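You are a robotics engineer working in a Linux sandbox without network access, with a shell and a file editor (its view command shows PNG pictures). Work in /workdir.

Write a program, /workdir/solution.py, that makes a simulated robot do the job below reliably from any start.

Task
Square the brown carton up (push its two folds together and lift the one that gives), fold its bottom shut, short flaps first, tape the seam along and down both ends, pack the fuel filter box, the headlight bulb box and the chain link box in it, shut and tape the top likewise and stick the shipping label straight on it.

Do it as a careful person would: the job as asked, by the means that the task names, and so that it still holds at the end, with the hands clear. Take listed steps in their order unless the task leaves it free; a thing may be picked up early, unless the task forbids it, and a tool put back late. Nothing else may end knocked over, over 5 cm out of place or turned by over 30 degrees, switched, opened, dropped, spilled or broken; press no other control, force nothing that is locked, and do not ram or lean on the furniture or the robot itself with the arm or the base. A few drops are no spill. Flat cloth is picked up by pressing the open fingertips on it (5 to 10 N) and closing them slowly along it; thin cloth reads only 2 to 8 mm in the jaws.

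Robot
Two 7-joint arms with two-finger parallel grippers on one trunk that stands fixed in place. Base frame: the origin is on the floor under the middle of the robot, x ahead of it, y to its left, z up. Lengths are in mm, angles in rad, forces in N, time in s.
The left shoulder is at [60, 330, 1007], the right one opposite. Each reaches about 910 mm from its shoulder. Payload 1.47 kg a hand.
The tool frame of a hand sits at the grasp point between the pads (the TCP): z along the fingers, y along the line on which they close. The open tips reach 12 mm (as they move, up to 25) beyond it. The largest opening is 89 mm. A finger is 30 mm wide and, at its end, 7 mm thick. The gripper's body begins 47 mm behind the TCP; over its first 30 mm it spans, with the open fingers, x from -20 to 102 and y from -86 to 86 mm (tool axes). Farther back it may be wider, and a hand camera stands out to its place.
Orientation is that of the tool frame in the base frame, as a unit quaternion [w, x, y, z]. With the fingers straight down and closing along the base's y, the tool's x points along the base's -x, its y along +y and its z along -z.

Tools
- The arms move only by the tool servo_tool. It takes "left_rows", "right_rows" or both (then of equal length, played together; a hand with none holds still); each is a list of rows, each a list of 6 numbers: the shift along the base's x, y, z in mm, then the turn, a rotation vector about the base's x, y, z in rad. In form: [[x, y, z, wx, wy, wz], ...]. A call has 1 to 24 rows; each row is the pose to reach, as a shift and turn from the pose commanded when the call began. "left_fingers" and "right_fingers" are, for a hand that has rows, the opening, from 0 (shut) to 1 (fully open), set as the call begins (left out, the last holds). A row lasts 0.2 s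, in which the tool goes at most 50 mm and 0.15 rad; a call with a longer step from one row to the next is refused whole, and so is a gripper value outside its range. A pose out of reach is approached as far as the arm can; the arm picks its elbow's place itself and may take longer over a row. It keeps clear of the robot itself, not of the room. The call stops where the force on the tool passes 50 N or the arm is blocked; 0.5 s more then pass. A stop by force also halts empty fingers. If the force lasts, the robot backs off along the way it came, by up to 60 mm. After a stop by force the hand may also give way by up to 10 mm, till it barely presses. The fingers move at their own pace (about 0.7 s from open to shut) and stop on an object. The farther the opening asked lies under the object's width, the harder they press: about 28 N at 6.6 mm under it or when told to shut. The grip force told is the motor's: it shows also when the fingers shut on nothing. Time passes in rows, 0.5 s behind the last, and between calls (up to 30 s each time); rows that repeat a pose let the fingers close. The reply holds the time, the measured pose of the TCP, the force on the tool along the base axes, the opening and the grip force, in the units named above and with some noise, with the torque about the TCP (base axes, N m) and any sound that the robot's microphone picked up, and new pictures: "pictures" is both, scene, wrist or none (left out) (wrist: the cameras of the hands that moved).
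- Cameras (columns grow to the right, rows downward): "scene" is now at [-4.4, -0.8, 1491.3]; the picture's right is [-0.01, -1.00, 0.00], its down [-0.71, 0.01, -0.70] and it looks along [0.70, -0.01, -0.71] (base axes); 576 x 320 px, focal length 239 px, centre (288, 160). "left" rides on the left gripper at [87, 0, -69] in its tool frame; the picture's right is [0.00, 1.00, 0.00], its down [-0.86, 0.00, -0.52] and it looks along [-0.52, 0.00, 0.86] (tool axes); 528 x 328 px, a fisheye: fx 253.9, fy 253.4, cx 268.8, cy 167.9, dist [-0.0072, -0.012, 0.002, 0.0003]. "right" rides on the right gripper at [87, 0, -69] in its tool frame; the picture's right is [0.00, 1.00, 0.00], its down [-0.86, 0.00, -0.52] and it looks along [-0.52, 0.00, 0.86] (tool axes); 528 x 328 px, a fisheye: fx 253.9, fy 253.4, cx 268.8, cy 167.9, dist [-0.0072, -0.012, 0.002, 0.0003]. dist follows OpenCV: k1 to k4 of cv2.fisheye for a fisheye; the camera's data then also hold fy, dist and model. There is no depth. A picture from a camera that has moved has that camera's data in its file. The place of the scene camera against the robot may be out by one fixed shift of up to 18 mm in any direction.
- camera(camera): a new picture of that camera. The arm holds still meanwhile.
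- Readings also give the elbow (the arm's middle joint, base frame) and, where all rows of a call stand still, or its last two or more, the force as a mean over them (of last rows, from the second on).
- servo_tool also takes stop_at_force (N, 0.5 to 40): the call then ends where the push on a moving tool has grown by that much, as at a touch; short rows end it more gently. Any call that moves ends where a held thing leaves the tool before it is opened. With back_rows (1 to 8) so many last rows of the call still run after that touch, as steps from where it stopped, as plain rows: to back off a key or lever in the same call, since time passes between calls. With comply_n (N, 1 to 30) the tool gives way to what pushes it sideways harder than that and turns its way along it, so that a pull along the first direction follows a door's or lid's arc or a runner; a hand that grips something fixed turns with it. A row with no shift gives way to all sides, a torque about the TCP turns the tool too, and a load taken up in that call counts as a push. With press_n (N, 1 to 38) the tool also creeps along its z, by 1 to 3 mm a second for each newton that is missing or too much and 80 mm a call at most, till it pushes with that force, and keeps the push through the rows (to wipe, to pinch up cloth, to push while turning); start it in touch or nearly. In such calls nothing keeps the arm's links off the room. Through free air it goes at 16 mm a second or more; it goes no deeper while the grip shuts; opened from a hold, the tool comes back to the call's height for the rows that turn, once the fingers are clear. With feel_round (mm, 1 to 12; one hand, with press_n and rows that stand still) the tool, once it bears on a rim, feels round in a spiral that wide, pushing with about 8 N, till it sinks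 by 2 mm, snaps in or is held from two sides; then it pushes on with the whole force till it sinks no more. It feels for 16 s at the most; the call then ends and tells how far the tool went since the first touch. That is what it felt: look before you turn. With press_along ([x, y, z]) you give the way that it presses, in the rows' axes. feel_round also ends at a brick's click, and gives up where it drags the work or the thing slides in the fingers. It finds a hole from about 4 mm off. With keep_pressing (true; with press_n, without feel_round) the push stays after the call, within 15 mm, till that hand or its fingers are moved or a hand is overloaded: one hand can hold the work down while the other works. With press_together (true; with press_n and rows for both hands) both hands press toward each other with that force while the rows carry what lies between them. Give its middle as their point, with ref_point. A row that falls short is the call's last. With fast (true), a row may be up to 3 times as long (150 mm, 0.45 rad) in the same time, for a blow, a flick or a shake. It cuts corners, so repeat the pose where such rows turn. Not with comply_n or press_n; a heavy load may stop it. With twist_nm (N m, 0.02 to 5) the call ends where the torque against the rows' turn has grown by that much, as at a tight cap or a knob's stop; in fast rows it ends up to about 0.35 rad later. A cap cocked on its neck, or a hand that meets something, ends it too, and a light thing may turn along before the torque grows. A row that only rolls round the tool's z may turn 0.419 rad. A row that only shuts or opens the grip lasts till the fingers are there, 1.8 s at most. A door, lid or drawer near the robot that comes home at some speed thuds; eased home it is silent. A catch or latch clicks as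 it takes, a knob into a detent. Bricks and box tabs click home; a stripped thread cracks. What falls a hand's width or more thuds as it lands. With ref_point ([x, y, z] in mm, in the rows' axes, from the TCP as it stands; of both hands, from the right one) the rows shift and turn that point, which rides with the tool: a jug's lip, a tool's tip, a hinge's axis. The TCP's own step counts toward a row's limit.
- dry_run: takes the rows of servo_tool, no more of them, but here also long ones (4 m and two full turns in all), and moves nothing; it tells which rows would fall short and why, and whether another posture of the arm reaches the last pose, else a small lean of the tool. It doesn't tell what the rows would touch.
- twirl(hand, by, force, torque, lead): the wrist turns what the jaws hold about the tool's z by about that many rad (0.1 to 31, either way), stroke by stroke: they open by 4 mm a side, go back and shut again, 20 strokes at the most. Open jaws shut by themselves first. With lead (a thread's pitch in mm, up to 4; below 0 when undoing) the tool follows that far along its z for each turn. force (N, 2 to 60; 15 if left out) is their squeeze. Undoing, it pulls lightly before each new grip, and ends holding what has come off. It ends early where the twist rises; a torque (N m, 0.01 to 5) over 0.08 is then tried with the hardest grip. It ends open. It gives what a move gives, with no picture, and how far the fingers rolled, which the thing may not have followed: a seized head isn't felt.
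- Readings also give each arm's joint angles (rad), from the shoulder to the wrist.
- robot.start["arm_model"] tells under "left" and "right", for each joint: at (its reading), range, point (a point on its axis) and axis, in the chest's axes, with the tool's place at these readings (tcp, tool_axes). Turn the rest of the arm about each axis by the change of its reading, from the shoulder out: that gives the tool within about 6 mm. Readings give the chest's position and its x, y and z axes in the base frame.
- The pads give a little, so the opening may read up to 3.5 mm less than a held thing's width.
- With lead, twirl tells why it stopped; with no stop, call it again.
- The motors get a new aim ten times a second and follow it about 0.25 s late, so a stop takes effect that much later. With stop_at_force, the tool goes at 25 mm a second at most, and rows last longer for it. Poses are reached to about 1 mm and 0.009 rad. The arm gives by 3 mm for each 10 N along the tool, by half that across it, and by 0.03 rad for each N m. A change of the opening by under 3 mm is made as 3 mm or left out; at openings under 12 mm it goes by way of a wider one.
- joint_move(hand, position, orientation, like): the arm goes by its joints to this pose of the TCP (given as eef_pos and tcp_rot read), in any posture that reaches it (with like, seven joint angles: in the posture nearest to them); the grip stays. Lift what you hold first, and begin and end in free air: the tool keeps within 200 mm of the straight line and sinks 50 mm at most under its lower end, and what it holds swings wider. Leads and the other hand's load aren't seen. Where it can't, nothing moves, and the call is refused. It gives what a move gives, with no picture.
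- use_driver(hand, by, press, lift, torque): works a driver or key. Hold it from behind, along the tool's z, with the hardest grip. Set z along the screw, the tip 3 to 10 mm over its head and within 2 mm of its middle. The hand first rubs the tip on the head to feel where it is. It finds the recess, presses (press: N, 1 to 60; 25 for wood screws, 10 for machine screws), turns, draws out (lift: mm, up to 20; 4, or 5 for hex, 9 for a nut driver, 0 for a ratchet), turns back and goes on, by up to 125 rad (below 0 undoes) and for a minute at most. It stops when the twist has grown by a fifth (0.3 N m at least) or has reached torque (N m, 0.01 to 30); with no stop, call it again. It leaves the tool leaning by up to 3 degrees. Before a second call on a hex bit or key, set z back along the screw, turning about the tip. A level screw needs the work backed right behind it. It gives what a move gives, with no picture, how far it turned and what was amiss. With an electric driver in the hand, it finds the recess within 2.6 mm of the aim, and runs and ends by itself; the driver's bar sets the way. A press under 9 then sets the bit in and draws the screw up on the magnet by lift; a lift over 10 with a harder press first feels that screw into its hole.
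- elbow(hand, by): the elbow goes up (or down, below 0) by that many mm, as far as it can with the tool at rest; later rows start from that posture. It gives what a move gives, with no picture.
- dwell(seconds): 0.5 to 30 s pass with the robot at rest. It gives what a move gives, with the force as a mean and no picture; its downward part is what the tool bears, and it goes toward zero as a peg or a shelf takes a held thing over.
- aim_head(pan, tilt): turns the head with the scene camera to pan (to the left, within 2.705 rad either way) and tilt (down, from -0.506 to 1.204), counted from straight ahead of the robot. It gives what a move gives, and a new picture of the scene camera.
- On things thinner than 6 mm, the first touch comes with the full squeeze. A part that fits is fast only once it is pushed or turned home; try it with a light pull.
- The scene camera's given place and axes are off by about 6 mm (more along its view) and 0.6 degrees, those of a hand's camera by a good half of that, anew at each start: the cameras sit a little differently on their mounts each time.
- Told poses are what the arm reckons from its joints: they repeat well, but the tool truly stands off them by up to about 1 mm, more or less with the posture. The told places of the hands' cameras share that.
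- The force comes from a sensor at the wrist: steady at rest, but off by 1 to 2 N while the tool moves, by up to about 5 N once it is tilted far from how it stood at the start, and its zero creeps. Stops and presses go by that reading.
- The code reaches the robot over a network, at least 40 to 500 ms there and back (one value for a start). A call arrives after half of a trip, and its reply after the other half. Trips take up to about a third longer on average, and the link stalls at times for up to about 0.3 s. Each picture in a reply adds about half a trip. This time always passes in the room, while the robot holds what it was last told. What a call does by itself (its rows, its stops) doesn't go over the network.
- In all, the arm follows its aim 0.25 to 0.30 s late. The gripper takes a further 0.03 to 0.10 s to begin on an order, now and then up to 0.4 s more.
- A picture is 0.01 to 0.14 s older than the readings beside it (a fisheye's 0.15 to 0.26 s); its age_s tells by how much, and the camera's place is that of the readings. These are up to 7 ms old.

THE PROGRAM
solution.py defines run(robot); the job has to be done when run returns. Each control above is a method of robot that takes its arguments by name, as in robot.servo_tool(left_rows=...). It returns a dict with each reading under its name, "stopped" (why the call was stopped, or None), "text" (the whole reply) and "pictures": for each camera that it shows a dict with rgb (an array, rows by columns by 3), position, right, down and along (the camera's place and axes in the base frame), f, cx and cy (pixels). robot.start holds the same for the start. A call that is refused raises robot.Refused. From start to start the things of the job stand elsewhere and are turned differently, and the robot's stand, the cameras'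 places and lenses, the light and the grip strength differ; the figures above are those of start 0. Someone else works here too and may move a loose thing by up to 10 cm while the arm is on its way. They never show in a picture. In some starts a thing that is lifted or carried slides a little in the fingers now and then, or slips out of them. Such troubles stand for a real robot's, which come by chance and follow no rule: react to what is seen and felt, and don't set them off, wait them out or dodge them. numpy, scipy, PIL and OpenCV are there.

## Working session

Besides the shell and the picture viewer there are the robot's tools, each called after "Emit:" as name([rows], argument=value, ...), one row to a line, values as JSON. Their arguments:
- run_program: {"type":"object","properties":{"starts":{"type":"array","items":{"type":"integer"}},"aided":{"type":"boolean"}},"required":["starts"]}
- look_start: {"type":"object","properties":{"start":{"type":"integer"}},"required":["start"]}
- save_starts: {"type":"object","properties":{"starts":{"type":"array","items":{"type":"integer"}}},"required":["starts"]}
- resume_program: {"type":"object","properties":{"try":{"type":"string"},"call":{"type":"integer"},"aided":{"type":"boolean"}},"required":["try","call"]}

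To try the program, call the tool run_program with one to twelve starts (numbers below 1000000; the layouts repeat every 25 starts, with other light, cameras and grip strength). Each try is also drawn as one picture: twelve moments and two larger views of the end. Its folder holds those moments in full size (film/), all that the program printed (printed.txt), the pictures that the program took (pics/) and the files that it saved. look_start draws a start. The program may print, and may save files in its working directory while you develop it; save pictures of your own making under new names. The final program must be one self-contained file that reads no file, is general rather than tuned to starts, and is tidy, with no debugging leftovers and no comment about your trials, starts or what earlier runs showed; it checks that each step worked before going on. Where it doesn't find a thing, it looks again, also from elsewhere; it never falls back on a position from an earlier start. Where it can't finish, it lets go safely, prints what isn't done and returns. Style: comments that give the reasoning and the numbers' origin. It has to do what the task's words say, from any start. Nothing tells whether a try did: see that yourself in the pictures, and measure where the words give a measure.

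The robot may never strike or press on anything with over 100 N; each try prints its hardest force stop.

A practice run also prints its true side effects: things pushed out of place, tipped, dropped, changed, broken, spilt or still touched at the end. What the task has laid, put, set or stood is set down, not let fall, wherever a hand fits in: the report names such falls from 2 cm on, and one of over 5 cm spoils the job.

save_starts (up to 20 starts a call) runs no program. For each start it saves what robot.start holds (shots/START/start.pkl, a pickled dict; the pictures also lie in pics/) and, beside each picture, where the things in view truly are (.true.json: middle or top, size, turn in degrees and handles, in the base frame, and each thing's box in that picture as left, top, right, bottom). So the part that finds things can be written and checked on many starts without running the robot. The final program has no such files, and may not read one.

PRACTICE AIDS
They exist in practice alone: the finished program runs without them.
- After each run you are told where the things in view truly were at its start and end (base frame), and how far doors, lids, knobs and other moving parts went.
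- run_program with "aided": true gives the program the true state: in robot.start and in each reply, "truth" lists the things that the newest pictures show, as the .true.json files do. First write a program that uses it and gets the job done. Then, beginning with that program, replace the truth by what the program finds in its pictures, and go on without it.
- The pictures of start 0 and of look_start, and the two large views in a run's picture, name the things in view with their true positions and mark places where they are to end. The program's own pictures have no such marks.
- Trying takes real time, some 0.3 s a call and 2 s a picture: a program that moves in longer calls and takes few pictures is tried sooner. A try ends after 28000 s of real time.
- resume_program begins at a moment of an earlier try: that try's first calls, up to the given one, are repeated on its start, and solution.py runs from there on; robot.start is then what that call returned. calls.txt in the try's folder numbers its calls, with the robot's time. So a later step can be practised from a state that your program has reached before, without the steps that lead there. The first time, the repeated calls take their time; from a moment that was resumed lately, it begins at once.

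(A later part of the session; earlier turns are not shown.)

```bash
cd /workdir && cat prog/b_vision.py prog/d_poses.py
```

```text
# ---------------------------------------------------------------- seeing

def project(pic, points):
    """Pixel places of points of the room in a fisheye picture."""
    d = np.float32(points - pic['position'])
    x, y, z = (d @ np.float32(pic[axis]) for axis in ('right', 'down', 'along'))
    r = np.hypot(x, y) + 1e-6
    t = np.arctan2(r, z)
    s = t * np.polyval(np.float32([*pic['dist'][::-1], 1]), t * t) / r
    return np.float32(np.stack([pic['cx'] - .5 + pic['f'] * s * x, pic['cy'] - .5 + pic['fy'] * s * y], -1))


def tones(pic, points):
    """The picture at a grid of points: log green, and the logs of red and of blue over green, which shade leaves alone."""
    if 'tones' not in pic:
        r, g, b = np.log(np.float32(pic['rgb']) + 12).transpose(2, 0, 1)   # 12 quiets the grain in the dark
        pic['tones'] = np.dstack([g, r - g, b - g])
    return cv2.remap(pic['tones'], project(pic, points), None, cv2.INTER_LINEAR, borderMode=cv2.BORDER_REPLICATE)


def overhead(pic, centre, yaw, half, px):
    """The picture laid on the level plane through centre, px mm to a pixel, with its first axis along yaw."""
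    xs, ys = (np.arange(-round(h / px), round(h / px) + 1) * px for h in half)
    points = centre + xs[:, None, None] * Rz(yaw)[:, 0] + ys[None, :, None] * Rz(yaw)[:, 1]
    return tones(pic, points), points


def ramp(value, none, full):
    return np.clip((value - none) / (full - none), 0, 1)


# How much a pixel looks like each stuff. Typical (red, blue) tones: wood (.30, -.52), card (.31, -.42),
# yellow (.25, -.80), blue (-.16, .15), green (-.16, -.35), red (.75, -.17), white (.06, -.10).
COLOURS = {
    'yellow': lambda g, r, b: ramp(b, -.60, -.70) * ramp(r, .40, .33) * ramp(r, 0, .1) * ramp(g, 3.8, 4.1),
    'blue': lambda g, r, b: ramp(b - r, .12, .22) * ramp(b, -.05, .03) * ramp(g, 3.6, 3.9),
    'green': lambda g, r, b: ramp(r, 0, -.08) * ramp(b, -.12, -.22) * ramp(g, 3.6, 3.9),
    'red': lambda g, r, b: ramp(r + b, .15, .28) * ramp(r, .35, .45),
    'white': lambda g, r, b: ramp(g, 4.95, 5.15) * ramp(b - r, -.35, -.25),
    'dark': lambda g, r, b: ramp(g, 4.7, 4.4) * ramp(abs(r) + abs(b), .3, .2),
    'card': lambda g, r, b: ramp(abs(b + .42), .12, .06) * ramp(abs(r - .31), .14, .08) * ramp(g, 3.9, 4.2),
    'wood': lambda g, r, b: ramp(abs(b + .5), .2, .15) * ramp(abs(r - .31), .16, .12) * ramp(g, 4.3, 4.5),
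}

# A model is a list of marks: level lines or patches, given in the thing's axes at a height z over the table,
# where a picture should show an 'edge', a dark 'line' or one of the colours.
Mark = namedtuple('Mark', 'kind z x0 x1 y0 y1 weight', defaults=[1])


def outline(kind, z, x0, x1, y0, y1):
    return [Mark(kind, z, x, x, y0, y1) for x in (x0, x1)] + [Mark(kind, z, x0, x1, y, y) for y in (y0, y1)]


def panel(colour, z, x0, x1, y0, y1):
    return outline('edge', z, x0, x1, y0, y1) + [Mark(colour, z, x0, x1, y0, y1, 2)]


def box_models(box):
    """A box as it should lie, or on its side after a fall, with its dark band (27 % of a face) to either side.

    The band's ends tell the top face from the plain end faces.
    """
    x, models = box.length / 2, []
    for (y, z), side in itertools.product(((box.width / 2, box.height), (box.height / 2, box.width)), (-1, 1)):
        band, rest = (sorted((.46 * side * y, s * side * y)) for s in (1, -1))
        models.append(outline('edge', z, -x, x, -y, y)[2:] + outline('edge', z, -x, x, *band)[:2]
                      + [Mark('dark', z, end - 3, end + 3, *band, .5) for end in (3 - x, x - 3)]
                      + [Mark(box.colour, z, -x, x, *rest, 2)])
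    return models


def label_model(height):
    return panel('white', height, -57, 57, -38, 38)


# The two slots between the flaps lie 30 mm left of the middle when the bottom flaps face the robot.
FLAT_MODEL = [mark for s in (-1, 1) for mark in (
    Mark('edge', 11, s * 123, s * 123, -177, 27), Mark('edge', 11, s * 119.5, s * 119.5, 33, 177, .7),
    Mark('edge', 11, -118, 118, s * 176 - 1, s * 176 - 1), Mark('line', 11, s * 84 - 34, s * 84 + 34, 30, 30, 1.5))
] + [Mark('card', 11, -115, 115, -170, 170, 2)]

# The gun lies on its side: the red handle along x, and the red hub of the roll, 38 mm in radius.
GUN_MODEL = [Mark('red', 40, -58, 66, -9, 9, 2), Mark('red', 55, 104, 156, 2, 54, 2),
             Mark('edge', 40, -58, -58, -8, 8, .5)] + [mark for s in (-1, 1) for mark in (
                 Mark('edge', 40, -55, 66, s * 11, s * 11), Mark('edge', 55, 130 + s * 38, 130 + s * 38, 21, 33, .5),
                 Mark('edge', 55, 124, 136, 27 + s * 38, 27 + s * 38, .5))]

# For each loose thing: its models, and the least score that counts as seen (about 80 % of a clear view's).
MODELS = {FLAT: ([FLAT_MODEL], .55), GUN: ([GUN_MODEL], .72), LABEL: ([label_model(LABEL_HEIGHT)], .7),
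          **{name: (box_models(box), .6) for name, box in BOXES.items()}}

# The squared carton's top face, with heights from that face: the cut edges of four upright flaps; the part of two
# shut flaps and their seam that the left hand leaves free; and a shut end with the 48 mm tape along it.
RIM_MODEL = [mark for s in (-1, 1) for mark in (
    Mark('edge', -1, s * 76.75, s * 76.75, -100, 100), Mark('edge', -5, -70, 70, s * 106.75, s * 106.75))]
LID_MODEL = [Mark('edge', 0, -76, -76, -100, 20), Mark('edge', 0, 76, 76, -100, 20), Mark('line', 0, 0, 0, -100, 20),
             Mark('edge', -5, -70, 70, -106, -106), Mark('card', 0, -70, 70, -100, 20)]
TAPED_MODEL = outline('edge', -1, -76, 76, -HALF_L, HALF_L) + outline('edge', 0, -24, 24, -107, 107)[2:]

# How the carton stands as the job goes on: the heights of its middle and top, and how it is recognised.
Stance = namedtuple('Stance', 'name middle top model least distance aside', defaults=[0])
TUBE = Stance('squared up', LYING, 2 * LYING, panel('card', 0, -RIM, RIM, -HALF_L, HALF_L), .68, 300)
BOTTOM_OPEN = Stance('standing bottom up', RIM, 2 * RIM, RIM_MODEL, .64, 230)
BOTTOM_SHUT = Stance('with its bottom shut', RIM, RIM + LID, LID_MODEL, .58, 260, -90)
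BOTTOM_TAPED = Stance('with its bottom taped', RIM, RIM + LID, TAPED_MODEL, .52, 260)
ON_SIDE = Stance('on its side', LYING, 2 * LYING, panel('card', 0, -RIM, LID, -HALF_L, HALF_L), .68, 260)
TOP_OPEN = Stance('standing open', LID, LID + RIM, RIM_MODEL, .64, 230)
TOP_SHUT = Stance('with its top shut', LID, 2 * LID, LID_MODEL, .58, 260, -90)
TOP_TAPED = Stance('with its top taped', LID, 2 * LID, TAPED_MODEL, .52, 260)


def response(image, kind, axis, px):
    """From 0 to 1, how well each pixel shows a colour, or an edge or dark line met along the axis."""
    if kind in COLOURS:
        return COLOURS[kind](*image.transpose(2, 0, 1))
    size = [round(3 / px) | 1] * 2
    size[axis] = round(14 / px) | 1             # smoothing along a line takes out grain and print
    smooth = cv2.blur(image if kind == 'edge' else image[..., 0], tuple(size))
    step = max(1, round((2 if kind == 'edge' else 5) / px))
    before, after = np.roll(smooth, step, axis), np.roll(smooth, -step, axis)
    if kind == 'edge':
        contrast = np.sqrt((after - before) ** 2 @ np.float32([1, 4, 4]))
    else:
        contrast = np.maximum(np.minimum(before, after) - smooth, 0)
    return contrast / (contrast + .12)          # saturates, so that one strong edge can't outvote the rest


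def sweep(pic, model, centre, reach, yaws, px):
    """The best (score, place) of a model on a grid within reach of centre."""
    half = [max(abs(v) for mark in model for v in mark[i:i + 2]) + reach + 8 + 3 * px for i in (2, 4)]
    n, total = round(reach / px), sum(mark.weight for mark in model)
    best = -1, None
    for yaw in yaws:
        planes, sums, score = {}, {}, 0
        for kind, z, x0, x1, y0, y1, weight in model:
            if z not in planes:
                planes[z] = overhead(pic, centre + z * UP, yaw, half, px)[0]
            axis = int(x0 != x1)
            if (kind, z, axis) not in sums:
                sums[kind, z, axis] = cv2.integral(response(planes[z], kind, axis, px))
            ci, cj = (size // 2 - n for size in planes[z].shape[:2])
            i0, i1 = ci + round(x0 / px), ci + round(x1 / px) + 1
            j0, j1 = cj + round(y0 / px), cj + round(y1 / px) + 1
            a, b, c, d = (sums[kind, z, axis][i:i + 2 * n + 1, j:j + 2 * n + 1] for i in (i0, i1) for j in (j0, j1))
            score = score + (a - b - c + d) * (weight / total / (i1 - i0) / (j1 - j0))
        i, j = np.unravel_index(np.argmax(score), score.shape)
        if score[i, j] > best[0]:
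            best = score[i, j], Place(centre, yaw).shifted((i - n) * px, (j - n) * px)
    return best


def match(pic, model, guess, reach, spread):
    """The best (score, place) within reach (mm) and spread (degrees) of a guess, from coarse to fine."""
    size = max(abs(v) for mark in model for v in mark[2:6])
    for px in (3, 1.5, .75) if size > 80 else (2, 1, .5):
        step = math.degrees(px / size) * (2 if px >= 2 else 1)      # moves the model's rim by a pixel or two
        count = math.ceil(spread / step)
        score, guess = sweep(pic, model, guess.p, reach, guess.yaw + step * np.arange(-count, count + 1), px)
        reach, spread = 2 * px, step
    return score, Place(guess.p, wrap(guess.yaw))


def spot_near(pic, name, guess, reach, spread, allowance=0):
    """The place of a thing near a guess, or None. The allowance lowers the score asked of a partly hidden thing."""
    models, least = MODELS[name]
    score, place = max((match(pic, model, guess, reach, spread) for model in models), key=lambda found: found[0])
    return place if score > least - allowance else None


def spot(pic, name, near, reach):
    """The place of a thing within reach of a point, however it is turned, or None."""
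    if name in (FLAT, GUN):
        return spot_near(pic, name, Place(near, 0), reach, 180)
    patch = MODELS[name][0][0][-1]      # the rest have a colour of their own: begin where that is densest
    image, points = overhead(pic, near + patch.z * UP, 0, (reach, reach), 3)
    density = cv2.GaussianBlur(response(image, patch.kind, 0, 3), (0, 0), (patch.y1 - patch.y0) / 5)
    return spot_near(pic, name, Place(points.reshape(-1, 3)[np.argmax(density)] - patch.z * UP, 0), 36, 90)


def colour_area(pic, colour, place, half):
    """How many square mm of a level rectangle show a colour."""
    return 4 * np.sum(response(overhead(pic, *place, half, 2)[0], colour, 0, 2) > .5)


def table_edges(pic, centre):
    """The x of the table's near edge and the y of its left one, or of as much as is seen of it."""
    image, points = overhead(pic, centre, 0, (330, 420), 3)
    wood = response(image, 'wood', 0, 3)
    i, j = (size // 2 for size in wood.shape)
    rows = wood[:i, j - 50:j + 50].mean(1)
    near = np.argmax(np.cumsum(.3 - rows))      # where the rows change from mostly floor to mostly table
    columns = wood[near + 10:near + 90, j:].mean(0)
    return points[near + 1, 0, 0], points[0, j + np.argmax(np.cumsum(columns - .5)), 1]


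def taped(pic, middle, y, z):
    """Whether the carton's middle line is redder than the card beside it, at (y, z) in the carton's axes."""
    def redness(xs):
        return np.median(tones(pic, V([middle.at(x, y, z) for x in xs])) @ V(0, 1, -1))
    return redness(range(-14, 15, 2)) - redness([s * x for s in (-1, 1) for x in range(40, 66, 3)]) > .12


def mount_error(pics):
    """How far a hand camera sits off its told place (tool axes), from where it sees the open fingertips."""
    camera = dict(pics[0], position=CAMERA, **CAMERA_AXES)
    # The dark fingers stay put while the table passes behind them, so each pixel's brightest value outlines them.
    image = np.float32(np.minimum(np.max([pic['rgb'][..., 0] for pic in pics], 0), 150))
    corner = np.zeros((41, 81), np.float32)     # dark within the outer side and the tip; 4 pixels to a mm
    corner[15:20, :38], corner[21:26, :38] = -1 / 190, 1 / 190
    corner[:18, 35:40] -= 1 / 90
    corner[:18, 41:46] += 1 / 90
    ys, zs = np.arange(35, 70, .25), np.arange(-12, 32, .25)
    A, b = np.zeros((3, 3)), np.zeros(3)
    for side in (-1, 1):
        points = 15 * X + side * ys[:, None, None] * Y + zs[None, :, None] * UP
        fit = cv2.matchTemplate(cv2.remap(image, project(camera, points), None, cv2.INTER_LINEAR), corner, cv2.TM_CCORR)
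        i, j = np.unravel_index(np.argmax(fit), fit.shape)
        ray = unit(points[i + 20, j + 40] - CAMERA)
        across = np.eye(3) - np.outer(ray, ray)
        A += across
        b += across @ (V(15, side * (OPEN / 2 + 7), 11) - CAMERA)
    error = np.linalg.solve(A, b)
    return error if norm(error) < 15 else np.zeros(3)      # more than that is no mount error but a bad fit

# ---------------------------------------------------------------- how the hands meet the work

SLIDE = 100                     # the carton is slid right as it opens, so that its overbend needs no more room
STOP = FOLD + 7                 # where the left fingers wait for the left fold
LEAST_LEAN = 20                 # of the hands at the end of a quarter turn; their cameras then stay above the label
HIGH_GRIP = 15                  # how far above its middle they hold a carton that comes to stand low
GUN_GRIP = V(35, 0, 33)         # the TCP on the handle, close to the gun's weight
GUN_TILT = 45                   # of the hand on the handle; so the wrist has the range for the whole stroke
ROLLER = V(236, -33, 29.5) - GUN_GRIP
# How far the roller gives way (mm per N, carton axes) at the gun's highest and lowest pitch.
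GIVE = {95: V([0, 0, 0], [0, 1.4, 0], [0, 0, .35]), 40: V([0, 0, 0], [0, 1.3, -.47], [0, -.47, .55])}

# In the carton the gripper (147 mm wide round the largest box) fits only on the middle line, so the boxes go end to
# end and on top of each other. The tilt, and the grip off the box's middle, keep camera and plug off the flaps.
Slot = namedtuple('Slot', 'y tilt grip')
SLOTS = Slot(48, 0, 13), Slot(-53, 25, -18)
FLOOR, CEILING = 2 * BOARD, LID + SHORT_HINGE       # the inside of the shut carton, over the table
WIDEST_GAP = 52.5               # that the knuckles have room for between the long walls


def drag_pose(flat):
    return put(flat.at(z=3 * BOARD), ori(0, 10), (-15, 0, tip_reach(OPEN)))


def swung(flat, end, angle):
    """Pushed sideways near one end (+1 or -1), a sheet turns about a point 80 mm beyond its middle."""
    return Place(flat.at(y=-80 * end), flat.yaw + angle).shifted(y=80 * end)


def swing_pose(flat, end, sense, back=0):
    """Shut fingers against the flap tips near one end, on the side from which they turn the carton in this sense."""
    return put(flat.at(end * sense * (RIM + 14 + back), 155 * end, 2.5), ori(0), (0, 0, TIP))


def squaring_poses(flat, angle, squeeze):
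    """Both hands at the folds, with the short walls raised by the angle.

    The folds only give if they are pushed at the height of their creases, so each hand bears with one edge of a
    tilted fingertip. The right jaws are a little open, so that they straddle their fold as it rises.
    """
    stop = STOP - np.interp(angle, [25, 85], [0, SLIDE])
    tilt, height = np.interp(angle, [25, 85], [14, 42]), np.interp(angle, [25, 85], [BOARD, 15])
    radius = 2 * HALF_W - squeeze
    fold = flat.at(0, stop - 2 * HALF_L - radius * cosd(angle), max(BOARD + radius * sind(angle), 9.5))
    return {LEFT: put(flat.at(0, stop, height), ori(flat.yaw - 90, tilt, -90), (0, 7, TIP)),
            RIGHT: put(fold, ori(flat.yaw + 90, np.interp(angle, [60, 100], [15, 6]), 90), (0, 12.5, tip_reach(25)))}


def clamp_poses(point, yaw, lean, half):
    """Shut fingertips against both short walls, half mm to either side of a point.

    The left ones bear with one corner, as a pivot; the right ones with a 30 mm edge, which turns the carton as they lean.
    """
    axis = Rz(yaw) @ Y
    tilt = 45 - .6 * min(yaw, 0)        # keeps the right wrist from coming too near its shoulder
    return {LEFT: put(point + half * axis, ori(yaw - 90, 42, -70), (15, 7, TIP)),
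            RIGHT: put(point - half * axis, Rz(yaw) @ Ry(lean) @ ori(90, tilt, 90), (0, -7, TIP))}


def on_flap(middle, inward, angle, radius, aside=0):
    """A point on the outside of the flap that folds toward inward (carton axes), radius mm from its crease."""
    crease = LONG_HINGE * UP - HALF_W * inward if inward[0] else SHORT_HINGE * UP - HALF_L * inward
    along, outward = cosd(angle) * UP + sind(angle) * inward, sind(angle) * UP - cosd(angle) * inward
    return middle.at(*crease + radius * along + BOARD * outward + aside * (Y if inward[0] else X))


def far_flap_pose(middle, angle, above):
    """The 30 mm edge of the shut left fingers across the far flap's tip."""
    return put(on_flap(middle, -X, angle, FLAP, 65) + above * UP, ori(middle.yaw - 90, 38, -90), (0, -7, TIP))


def pressing(point, azimuth, tilt, gap=0, finger=0):
    """The lower edge of tilted fingertips on a point: the middle of the jaws, or the inner face of one (+1, -1)."""
    return put(point, ori(azimuth, tilt), (-15, finger * gap / 2, tip_reach(gap)))


def box_grasp(box, place, tilt, grip, floor=0, cant=0):
    """The fingertips 18 mm down the sides of a box, with the camera toward its yaw.

    The hand may cant sideways, away from a neighbour; the box then rights itself between the pads.
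    """
    R = Rz(place.yaw + 90) @ Ry(cant) @ ori(-90, tilt)
    return put(place.at(grip, 0, floor + box.height - 18), R, (0, 0, tip_reach(box.width)))


def slot_pose(carton, box, slot, floor):
    """The left hand with a box in or above a slot, its bottom so high. High up it leans back, to stay within reach."""
    place = Place(carton.at(y=slot.y), carton.yaw - 90)
    lean = np.interp(floor, [100, 190], [0, 15 if slot.y > 0 else 0])
    return box_grasp(box, place.shifted(lean), slot.tilt + lean, slot.grip, floor)


def gun_grasp(gun, tilt):
    return gun.at(*GUN_GRIP), ori(gun.yaw, tilt)


def gun_pose(roller, yaw, pitch):
    """The right hand with the gun's roller at a point and its handle pitch degrees above the way it travels."""
    nose = -(cosd(pitch) * Y + sind(pitch) * UP)
    axes = Rz(yaw) @ np.column_stack([nose, np.cross(-X, nose), -X])
    return roller - axes @ ROLLER, axes @ ori(0, GUN_TILT)


def roller_place(middle, pose):
    """The converse of gun_pose: the roller's y and z in the carton's axes, and the pitch."""
    axes = Rz(-middle.yaw) @ pose[1] @ ori(0, GUN_TILT).T
    _, y, z = Rz(-middle.yaw) @ (pose[0] - middle.p) + axes @ ROLLER
    return y, z, heading(-axes[1:, 0])


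def tape_stroke():
    """(roller's middle, surface normal, pitch) in carton axes: up the right end, along the seam and down the left end.

    The roller is 12.5 mm in radius and the creases are notched, so it rounds a corner on an arc of 18 mm.
    The gun's plate clears the first wall from a pitch of 85 on, and the last one up to 45.
    """
    def point(y, z, slope, pitch):
        normal = sind(slope) * Y + cosd(slope) * UP
        return V(0, y, z) + 18 * normal, normal, pitch
    return ([point(-102, z, -90, 95) for z in (-10, 0, 12, 24, 36)]
            + [point(-102, 46, slope, 85 - slope / 9) for slope in range(-90, 1, 15)]
            + [point(y, 46, 0, np.interp(y, [-30, 10, 85], [85, 78, 40])) for y in range(-90, 91, 15)]
            + [point(102, 46, slope, 40) for slope in range(0, 91, 15)]
            + [point(102, z, 90, 40) for z in (40, 32, 22, 11, 0, -10)])


def way_aside(middle):
    """Poses that take the left hand off the seam and down on the near flap.

    It lies down in the plane of its arm, so that the wrist bends downward, under the right forearm. Then it swings
    and rolls out of the way of the right hand's camera.
    """
    point = middle.at(-58, 0, LID)
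    azimuth = heading(point - SHOULDER[LEFT])
    hold = put(point, ori(azimuth + 20, 72, 50), (-15, 7, TIP))
    return [*(pressing(point + V(-45, 55, 25), azimuth, tilt) for tilt in (35, 70)),
            moved(hold, V(-20, 15, 25)), hold]


# The left hand lies down here, close in and in the plane of its arm, so that its wrist always bends the same way.
LEVEL = V(525, 125, 1010), ori(-24, 85, -90)


def label_grasp(label, height, tilt, skew):
    """Jaws one above the other, 18 mm over the label's near end and skew degrees off its length."""
    return put(label.at(-39, 0, height), ori(label.yaw + skew, tilt, -90), (0, 0, TIP))
```

```bash
cd /workdir && sed -n 1,340p prog/e_job.py
```

```text
# ---------------------------------------------------------------- the job

TRIES = 4               # for each step
WORK_DEPTH = 395        # of the table's front part; behind it stand things that are no part of the job

# From where the table is searched: each hand's own half first, then the rest of what it can see.
STATIONS = {LEFT: [V(610, 110, TABLE), V(560, -100, TABLE), V(680, 300, TABLE)],
            RIGHT: [V(610, -380, TABLE), V(580, -620, TABLE), V(560, -120, TABLE)]}


def together(stages):
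    return {hand: [stage[hand] for stage in stages] for hand in stages[0]}


class Job(Arms):
    def __init__(self, robot):
        super().__init__(robot)
        self.places = {}            # the loose things on the table, as last seen
        self.near_edge = self.left_edge = None
        self.carton = self.stance = None        # once it is squared
        self.bench = None           # where the carton is worked on
        self.hold = None            # where the left hand holds the shut flaps down: 'seam' or 'aside'
        self.gun_home = None        # where the tape gun belongs, until it is seen there again
        self.label_skew = None      # how the label lies in the left jaws, while it does

    # ------------------------------------------------------------ finding things and room

    def over(self):
        """A height of the TCP at which the fingers, and a box in them, pass over everything."""
        return TABLE + (self.stance.top if self.stance else LABEL_HEIGHT) + 75

    def survey(self):
        for hand in HANDS:
            self.unwind(hand, view_pose(hand, STATIONS[hand][0], 480))
        for hand, names in ((LEFT, [*BOXES, LABEL]), (RIGHT, [GUN, FLAT])):
            station = STATIONS[hand][0]
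            self.rest(OTHER[hand])
            self.calibrate(hand, station)
            pic = self.look(hand, station, 480, self.over())
            if hand == LEFT:
                self.near_edge, self.left_edge = table_edges(pic, station)
            for name in names:
                self.locate(name, spot(pic, name, station, 330))

    def locate(self, name, glimpse=None):
        """Looks closely where a thing was last seen, and searches the table if it isn't there."""
        hand, distance = (RIGHT, 370) if name in (FLAT, GUN) else (LEFT, 320)
        place = glimpse or self.places.get(name)
        for station in [None, *STATIONS[hand]]:
            if station is not None:
                place = spot(self.look(hand, station, 480, self.over()), name, station, 330)
            if place:
                place = spot(self.look(hand, place.p, distance, self.over()), name, place.p, 120)
            if place:
                self.places[name] = place
                return place
        raise Setback(f'the {name} is nowhere to be seen')

    def measure(self, *stances):
        """Looks at the carton, from two places if need be. Notes where it is and which of the stances it fits best."""
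        if not self.hold:
            self.rest(LEFT)
        for aside, farther in ((0, 0), (-60, 70)):
            target = self.carton.at(0, self.stance.aside + aside, self.stance.top)
            pic = self.look(RIGHT, target, self.stance.distance + farther, self.over())
            for reach, spread in ((25, 8), (125, 40)):
                fits = [(*match(pic, stance.model, self.carton.raised(stance.top), reach, spread), stance) for stance in stances]
                score, place, stance = max(fits, key=lambda fit: fit[0] - fit[2].least)
                if score > stance.least:
                    self.carton, self.stance = place.raised(-stance.top), stance
                    return pic
        raise Setback(f'the carton is not seen {stances[0].name}')

    def blocks(self, names):
        return [block for name in names if name in self.places for block in blocks_of(name, self.places[name])]

    def others(self, name):
        """All that stands about one thing."""
        blocks = self.blocks(set(self.places) - {name})
        if self.stance:
            blocks.append(Block(self.carton, RIM if self.stance is TUBE else LYING, HALF_L + BOARD, self.stance.top))
        return blocks

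    def find_room(self, wish, points, stages, feet):
        """The place nearest to wish for some work, and the points that it needs free there.

        For the work at wish, points are what the carton sweeps, stages the hands' poses, and feet the points that
        have to be over the table. Label and gun must be clear; a box can be moved, which counts as 50 mm of way.
        """
        points = np.vstack([points] + [hand_points(pose, 25) for stage in stages for pose in stage.values()])
        back = Block(Place(V(self.near_edge + WORK_DEPTH + 300, 0, TABLE), 0), 300, 1000, 60)
        fixed, boxes = self.blocks([LABEL, GUN]) + [back], self.blocks(BOXES)
        least, best = math.inf, None
        for shift in sorted((V(x, y, 0) for x, y in itertools.product(range(-250, 251, 10), repeat=2)), key=norm):
            if norm(shift) >= least:
                break
            if min(foot[0] for foot in feet) + shift[0] < self.near_edge:
                continue
            if not all(in_reach(hand, moved(pose, shift)) for stage in stages for hand, pose in stage.items()):
                continue
            free = clearance(points + shift, fixed)
            cost = norm(shift) + 8 * max(15 - free, 0) + 50 * sum(clearance(points + shift, [box]) < 10 for box in boxes)
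            if free > 6 and cost < least:
                least, best = cost, shift
        return None if best is None else (Place(wish.p + best, wish.yaw), points + best)

    def clear_away(self, points):
        """Parks the boxes that stand among the points; tells whether there were any."""
        names = [name for name in BOXES if clearance(points, self.blocks([name])) < 10]
        for name in sorted(names, key=lambda name: -self.places[name].p[1]):
            self.park(name, points)
        return bool(names)

    # ------------------------------------------------------------ picking and setting down

    def close_in(self, hand, name, grasp, hover):
        """Hovers over a thing until it is seen where it was expected: someone may have moved it meanwhile."""
        for _ in range(4):
            expected = self.places[name]
            self.travel({hand: moved(grasp(), hover * UP)}, self.over(), {hand: OPEN})
            place = spot_near(self.picture(hand), name, expected, 14, 6, .05)
            self.places[name] = place or self.locate(name)
            if place and norm(place.p - expected.p) < 8:
                return
        raise Setback(f'the {name} is not where it was seen')

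    def reach_down(self, hand, name, pose):
        """Lowers the open jaws round a thing, and sees that it is still there."""
        if self.move(hand, pose, touch=5) and self.pose(hand)[0][2] > pose[0][2] + 4:
            raise Setback(f'the fingers met something above the {name}')
        self.confirm(hand, name, 7)

    def confirm(self, hand, name, tolerance):
        place = spot_near(self.picture(hand), name, self.places[name], 14, 6, .08)
        if not place or norm(place.p - self.places[name].p) > tolerance:
            raise Setback(f'the {name} is no longer at the fingers')

    def box_grip(self, name, ways):
        """Of the ways (turn, tilt, grip) to hold a box, the one with the most room: (pose, opening, way), or None."""
        box, place, blocks = BOXES[name], self.places[name], self.others(name)
        best, most = None, -math.inf
        for (turn, tilt, grip), play, cant in itertools.product(ways, (24, 14), (0, -12, 12)):
            pose = box_grasp(box, Place(place.p, place.yaw + turn), tilt, grip, cant=cant)
            opening = (box.length if turn % 180 else box.width) + play
            twist = abs(wrap(place.yaw + turn - heading(place.p - SHOULDER[LEFT])))
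            free = clearance(hand_points(pose, opening), blocks)
            merit = min(free, 15) + play / 2 - twist / 20 - tilt / 10 - abs(cant)
            if opening <= OPEN and twist < 125 and free > 3 and in_reach(LEFT, moved(pose, 80 * UP)) and merit > most:
                best, most = (pose, opening, (turn, tilt, grip)), merit
        return best

    def pick_box(self, name, ways):
        def plan():
            found = self.box_grip(name, ways)
            if not found:
                raise Setback(f'the fingers have no room at the {name}')
            return found
        self.rest(RIGHT)
        self.close_in(LEFT, name, lambda: plan()[0], 80)
        pose, opening, way = plan()
        self.move(LEFT, moved(pose, 80 * UP), gap=opening)
        self.reach_down(LEFT, name, pose)
        box = BOXES[name]
        self.take(LEFT, name, [box.length] if way[0] % 180 else [box.width, box.height])
        return way

    def take(self, hand, name, widths):
        """Shuts the jaws and lifts; their gap has to be one of the thing's widths, less what the pads give."""
        self.grip(hand, 0)
        if all(abs(self.gap(hand) + 1.5 - width) > 4 for width in widths):
            self.grip(hand, min(widths[0] + 20, OPEN))
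            raise Setback(f'the jaws missed the {name}')
        self.holding[hand] = self.aim[hand]
        self.shift(hand, 80 * UP, step=15)

    def set_down(self, hand, pose, gap, deeper=8):
        """Lowers the held thing till it is borne, and opens the jaws. It may have slid down in them."""
        self.wait()
        borne = self.move(hand, moved(pose, 10 * UP), touch=4) or self.move(hand, moved(pose, -deeper * UP), step=2, touch=3)
        if not borne or self.pose(hand)[0][2] - pose[0][2] > 18:
            raise Setback('the load does not come to rest where it should')
        self.holding[hand] = None
        self.grip(hand, min(gap, OPEN))

    def put_back(self, hand):
        """Returns the held thing, if any, to where it was taken from."""
        pose = self.holding[hand]
        if pose:
            self.travel({hand: moved(pose, 40 * UP)}, self.over() if hand == LEFT else pose[0][2] + 80, step=30, turn=.1)
            self.set_down(hand, pose, self.gap(hand) + (12 if hand == LEFT else 35))
            self.shift(hand, 80 * UP)

    def park(self, name, keep_free):
        """Moves a box to an open spot on the left of the table, lengthwise to the arm."""
        box, blocks = BOXES[name], self.others(name)

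        def merit(place):
            room = min(clearance(footprint(place, box.length / 2, box.width / 2), blocks),
                       clearance(keep_free, blocks_of(name, place)))
            return min(room, 70) - norm(place.p - V(500, 250, TABLE)) / 20
        spots = [Place(V(x, y, TABLE), 0) for x in np.arange(self.near_edge + 65, 690, 20)
                 for y in np.arange(60, self.left_edge - 50, 20) if norm((x, y) - SHOULDER[LEFT][:2]) > 410]
        target = max(spots, key=merit)
        turn, tilt, grip = self.pick_box(name, list(itertools.product((0, 90, 180, 270), (0, 20, 40), (0, -15))))
        pose = box_grasp(box, Place(target.p, -(turn % 180)), tilt, grip)
        self.travel({LEFT: moved(pose, 30 * UP)}, self.over(), step=30)
        self.set_down(LEFT, pose, self.gap(LEFT) + 20)
        self.places[name] = target
        self.shift(LEFT, 60 * UP)

    # ------------------------------------------------------------ squaring up

    def room_to_square(self, flat):
        stages = [squaring_poses(flat, angle, squeeze) for angle, squeeze in ((0, -22), (25, 0), (45, 0), (65, 0), (85, 0))]
        stages.append(clamp_poses(flat.at(0, STOP - SLIDE - HALF_L, LYING), flat.yaw, 0, 130))
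        feet = [flat.at(-30, y) for y in (-FOLD - 25, FOLD + 25)]
        return self.find_room(flat, footprint(flat, RIM, FOLD + 5), stages, feet)

    def room_to_swing(self, flat, end, angle):
        places = [swung(flat, end, angle * part) for part in (0, .5, 1)]
        stages = [{RIGHT: swing_pose(place, end, np.sign(angle), 15)} for place in places]
        return self.find_room(flat, np.vstack([footprint(place, RIM + 5, FOLD + 5) for place in places]), stages,
                              [place.p - 90 * X for place in places])

    def plan_flat(self, flat):
        """Room to square the flat carton as it is turned, or else to turn it further: (room, end to push, angle)."""
        room = abs(flat.yaw) < 33 and self.room_to_square(flat)
        if room:
            return room, 0, 0
        angle = np.clip(-flat.yaw, -30, 30)
        for end in (-1, 1):
            room = self.room_to_swing(flat, end, angle)
            if room and abs(angle) > 5:
                return room, end, angle
        raise Setback('there is no room to open the carton')

    def lay_out(self):
        """Slides and turns the flat carton till its bottom faces the robot and both hands get at its folds."""
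        for _ in range(20):
            self.rest(LEFT)
            flat = self.locate(FLAT)
            (target, needed), end, angle = self.plan_flat(flat)
            half_way = Place((flat.p + target.p) / 2, flat.yaw)
            if self.clear_away(np.vstack([needed, footprint(half_way, RIM, FOLD)])):
                continue
            if norm(target.p - flat.p) > 5:
                # Fingers grip card better than the table does, but it lags by about a seventh of the way.
                self.travel({RIGHT: moved(drag_pose(flat), 12 * UP)}, self.over())
                self.bear(RIGHT, drag_pose(flat), 7)
                self.shift(RIGHT, 1.15 * (target.p - flat.p), step=8)
            elif angle:
                sense = np.sign(angle)
                start = swing_pose(flat, end, sense, 15)
                self.travel({RIGHT: moved(start, 20 * UP)}, self.over(), {RIGHT: 0})
                self.move(RIGHT, start, *(swing_pose(swung(flat, end, a), end, sense) for a in np.linspace(0, angle, 5)), step=8)
            else:
                return flat
            self.shift(RIGHT, 40 * UP, step=15)
        raise Setback('the flat carton does not follow the fingers')

    def square(self):
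        self.stance = None
        flat = self.lay_out()
        start = squaring_poses(flat, 0, -36)
        self.travel({hand: moved(pose, 20 * UP) for hand, pose in start.items()}, self.over(), {LEFT: 0, RIGHT: 0})
        level = {}      # the creases are met to a millimetre only if each hand has felt the table
        for hand in HANDS:
            self.shift(hand, -36 * UP, step=2, touch=2)
            level[hand] = hand_points(self.pose(hand), 0)[:, 2].min() - TABLE
            if abs(level[hand]) > 3:
                raise Setback('a finger did not come down beside the carton')
        self.confirm(LEFT, FLAT, 15)

        def poses(angle, squeeze):
            return {hand: moved(pose, level[hand] * UP) for hand, pose in squaring_poses(flat, angle, squeeze).items()}
        self.path(together([poses(0, -36), poses(0, -18)]), step=6)
        self.grip(RIGHT, 25)
        idle = self.force(RIGHT)
        # The arms give way: 22 mm of squeeze make the 15 to 20 N under which the fold starts to rise.
        self.path(together([poses(0, 22)]), step=4)
        self.path(together([poses(angle, 22) for angle in (5, 8, 12, 18, 25)]), step=3)
        if norm(self.force(RIGHT) - idle) < 4:
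            raise Setback('the fold did not give')
        self.path(together([poses(a, np.interp(a, [25, 60], [22, 5])) for a in range(30, 86, 5)]), step=8)
        # The left hand has to leave now, so the right one presses down till friction alone holds the carton.
        self.path(together([poses(88, 10)]), step=4)
        self.move(LEFT, *(moved(self.aim[LEFT], flat.at(0, y, z) - flat.p) for y, z in ((12, 0), (110, 170))))
        # Creases spring back by some 48 degrees, so the walls are bent to 135, which is as far as they go.
        self.move(RIGHT, *(poses(a, np.interp(a, [95, 120], [10, 4]))[RIGHT] for a in range(95, 136, 10)), step=8)
        self.wait(2)
        self.move(RIGHT, *(poses(a, 4)[RIGHT] for a in (125, 115, 105, 95, 90)), step=8)
        self.shift(RIGHT, flat.at(0, -10, 40) - flat.p, step=8)
        self.carton, self.stance = flat.shifted(y=STOP - SLIDE - HALF_L), TUBE
        self.measure(TUBE)
        del self.places[FLAT]

    # ------------------------------------------------------------ turning the carton

    def find_bench(self):
        """Where the carton can be turned, folded, packed and taped; at best midway in both arms' ranges."""
        wish = Place(V(500, -180, TABLE), 0)
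        stages = [clamp_poses(wish.at(z=LID + HIGH_GRIP), 0, LEAST_LEAN, 130),
                  {LEFT: slot_pose(wish, BOXES['headlight bulb box'], SLOTS[1], 107)}, {LEFT: far_flap_pose(wish.raised(RIM), 0, 15)}]
        swept = np.vstack([footprint(wish.shifted(-20), 110, HALF_L + 10), footprint(wish, 35, 165)])   # by carton and gun
        room = self.find_room(wish, swept, stages, [wish.at(-84)])
        if not room:
            raise Setback('there is no room to stand the carton')
        return room

    def quarter_turn(self, before, after):
        """Tips the carton's near side up and sets it on the bench, from one stance to the next.

        The right hand leans back at first and forward at last, as evenly as the things under its camera allow.
        """
        self.measure(before, after)
        if self.stance is after:
            return
        grip = HIGH_GRIP if after is TOP_OPEN else 0

        def poses(place, height, lean, half):
            return clamp_poses(place.at(*height * UP + Ry(lean - last) @ UP * grip), place.yaw, lean, half)
        wide, tight = 130, 100          # 8 mm of squeeze a side make 10 N
        high = 200                      # the corners swing 147 mm wide
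        for last in range(40, LEAST_LEAN - 1, -5):
            if clearance(hand_points(poses(self.bench, after.middle, last, wide)[RIGHT], 0), self.blocks(self.places)) > 12:
                break
        first = last - 96               # the carton lags a little
        self.travel(poses(self.carton, before.top + 15, -20, wide + 10), TABLE + before.top + 50, {LEFT: 0, RIGHT: 0})
        self.descend(poses(self.carton, before.middle, -20, wide))
        self.path(together([poses(self.carton, before.middle, first, wide)]), step=25)
        idle = self.force(LEFT)
        self.path(together([poses(self.carton, before.middle, first, tight)]), step=5)
        self.path(together([poses(self.carton, high, first, tight)]
                           + [poses(self.bench, high, lean, tight) for lean in range(first, last + 1, 16)]
                           + [poses(self.bench, after.middle + 12, last, tight)]), step=18, turn=.1)
        if norm(self.force(LEFT) - idle) > 4:       # it has come along
            self.carton, self.stance = self.bench, after
        self.path(together([poses(self.bench, after.middle, last, tight)]), step=3)
        self.path(together([poses(self.bench, after.middle, last, wide)]), step=6)
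        for hand in HANDS:
```

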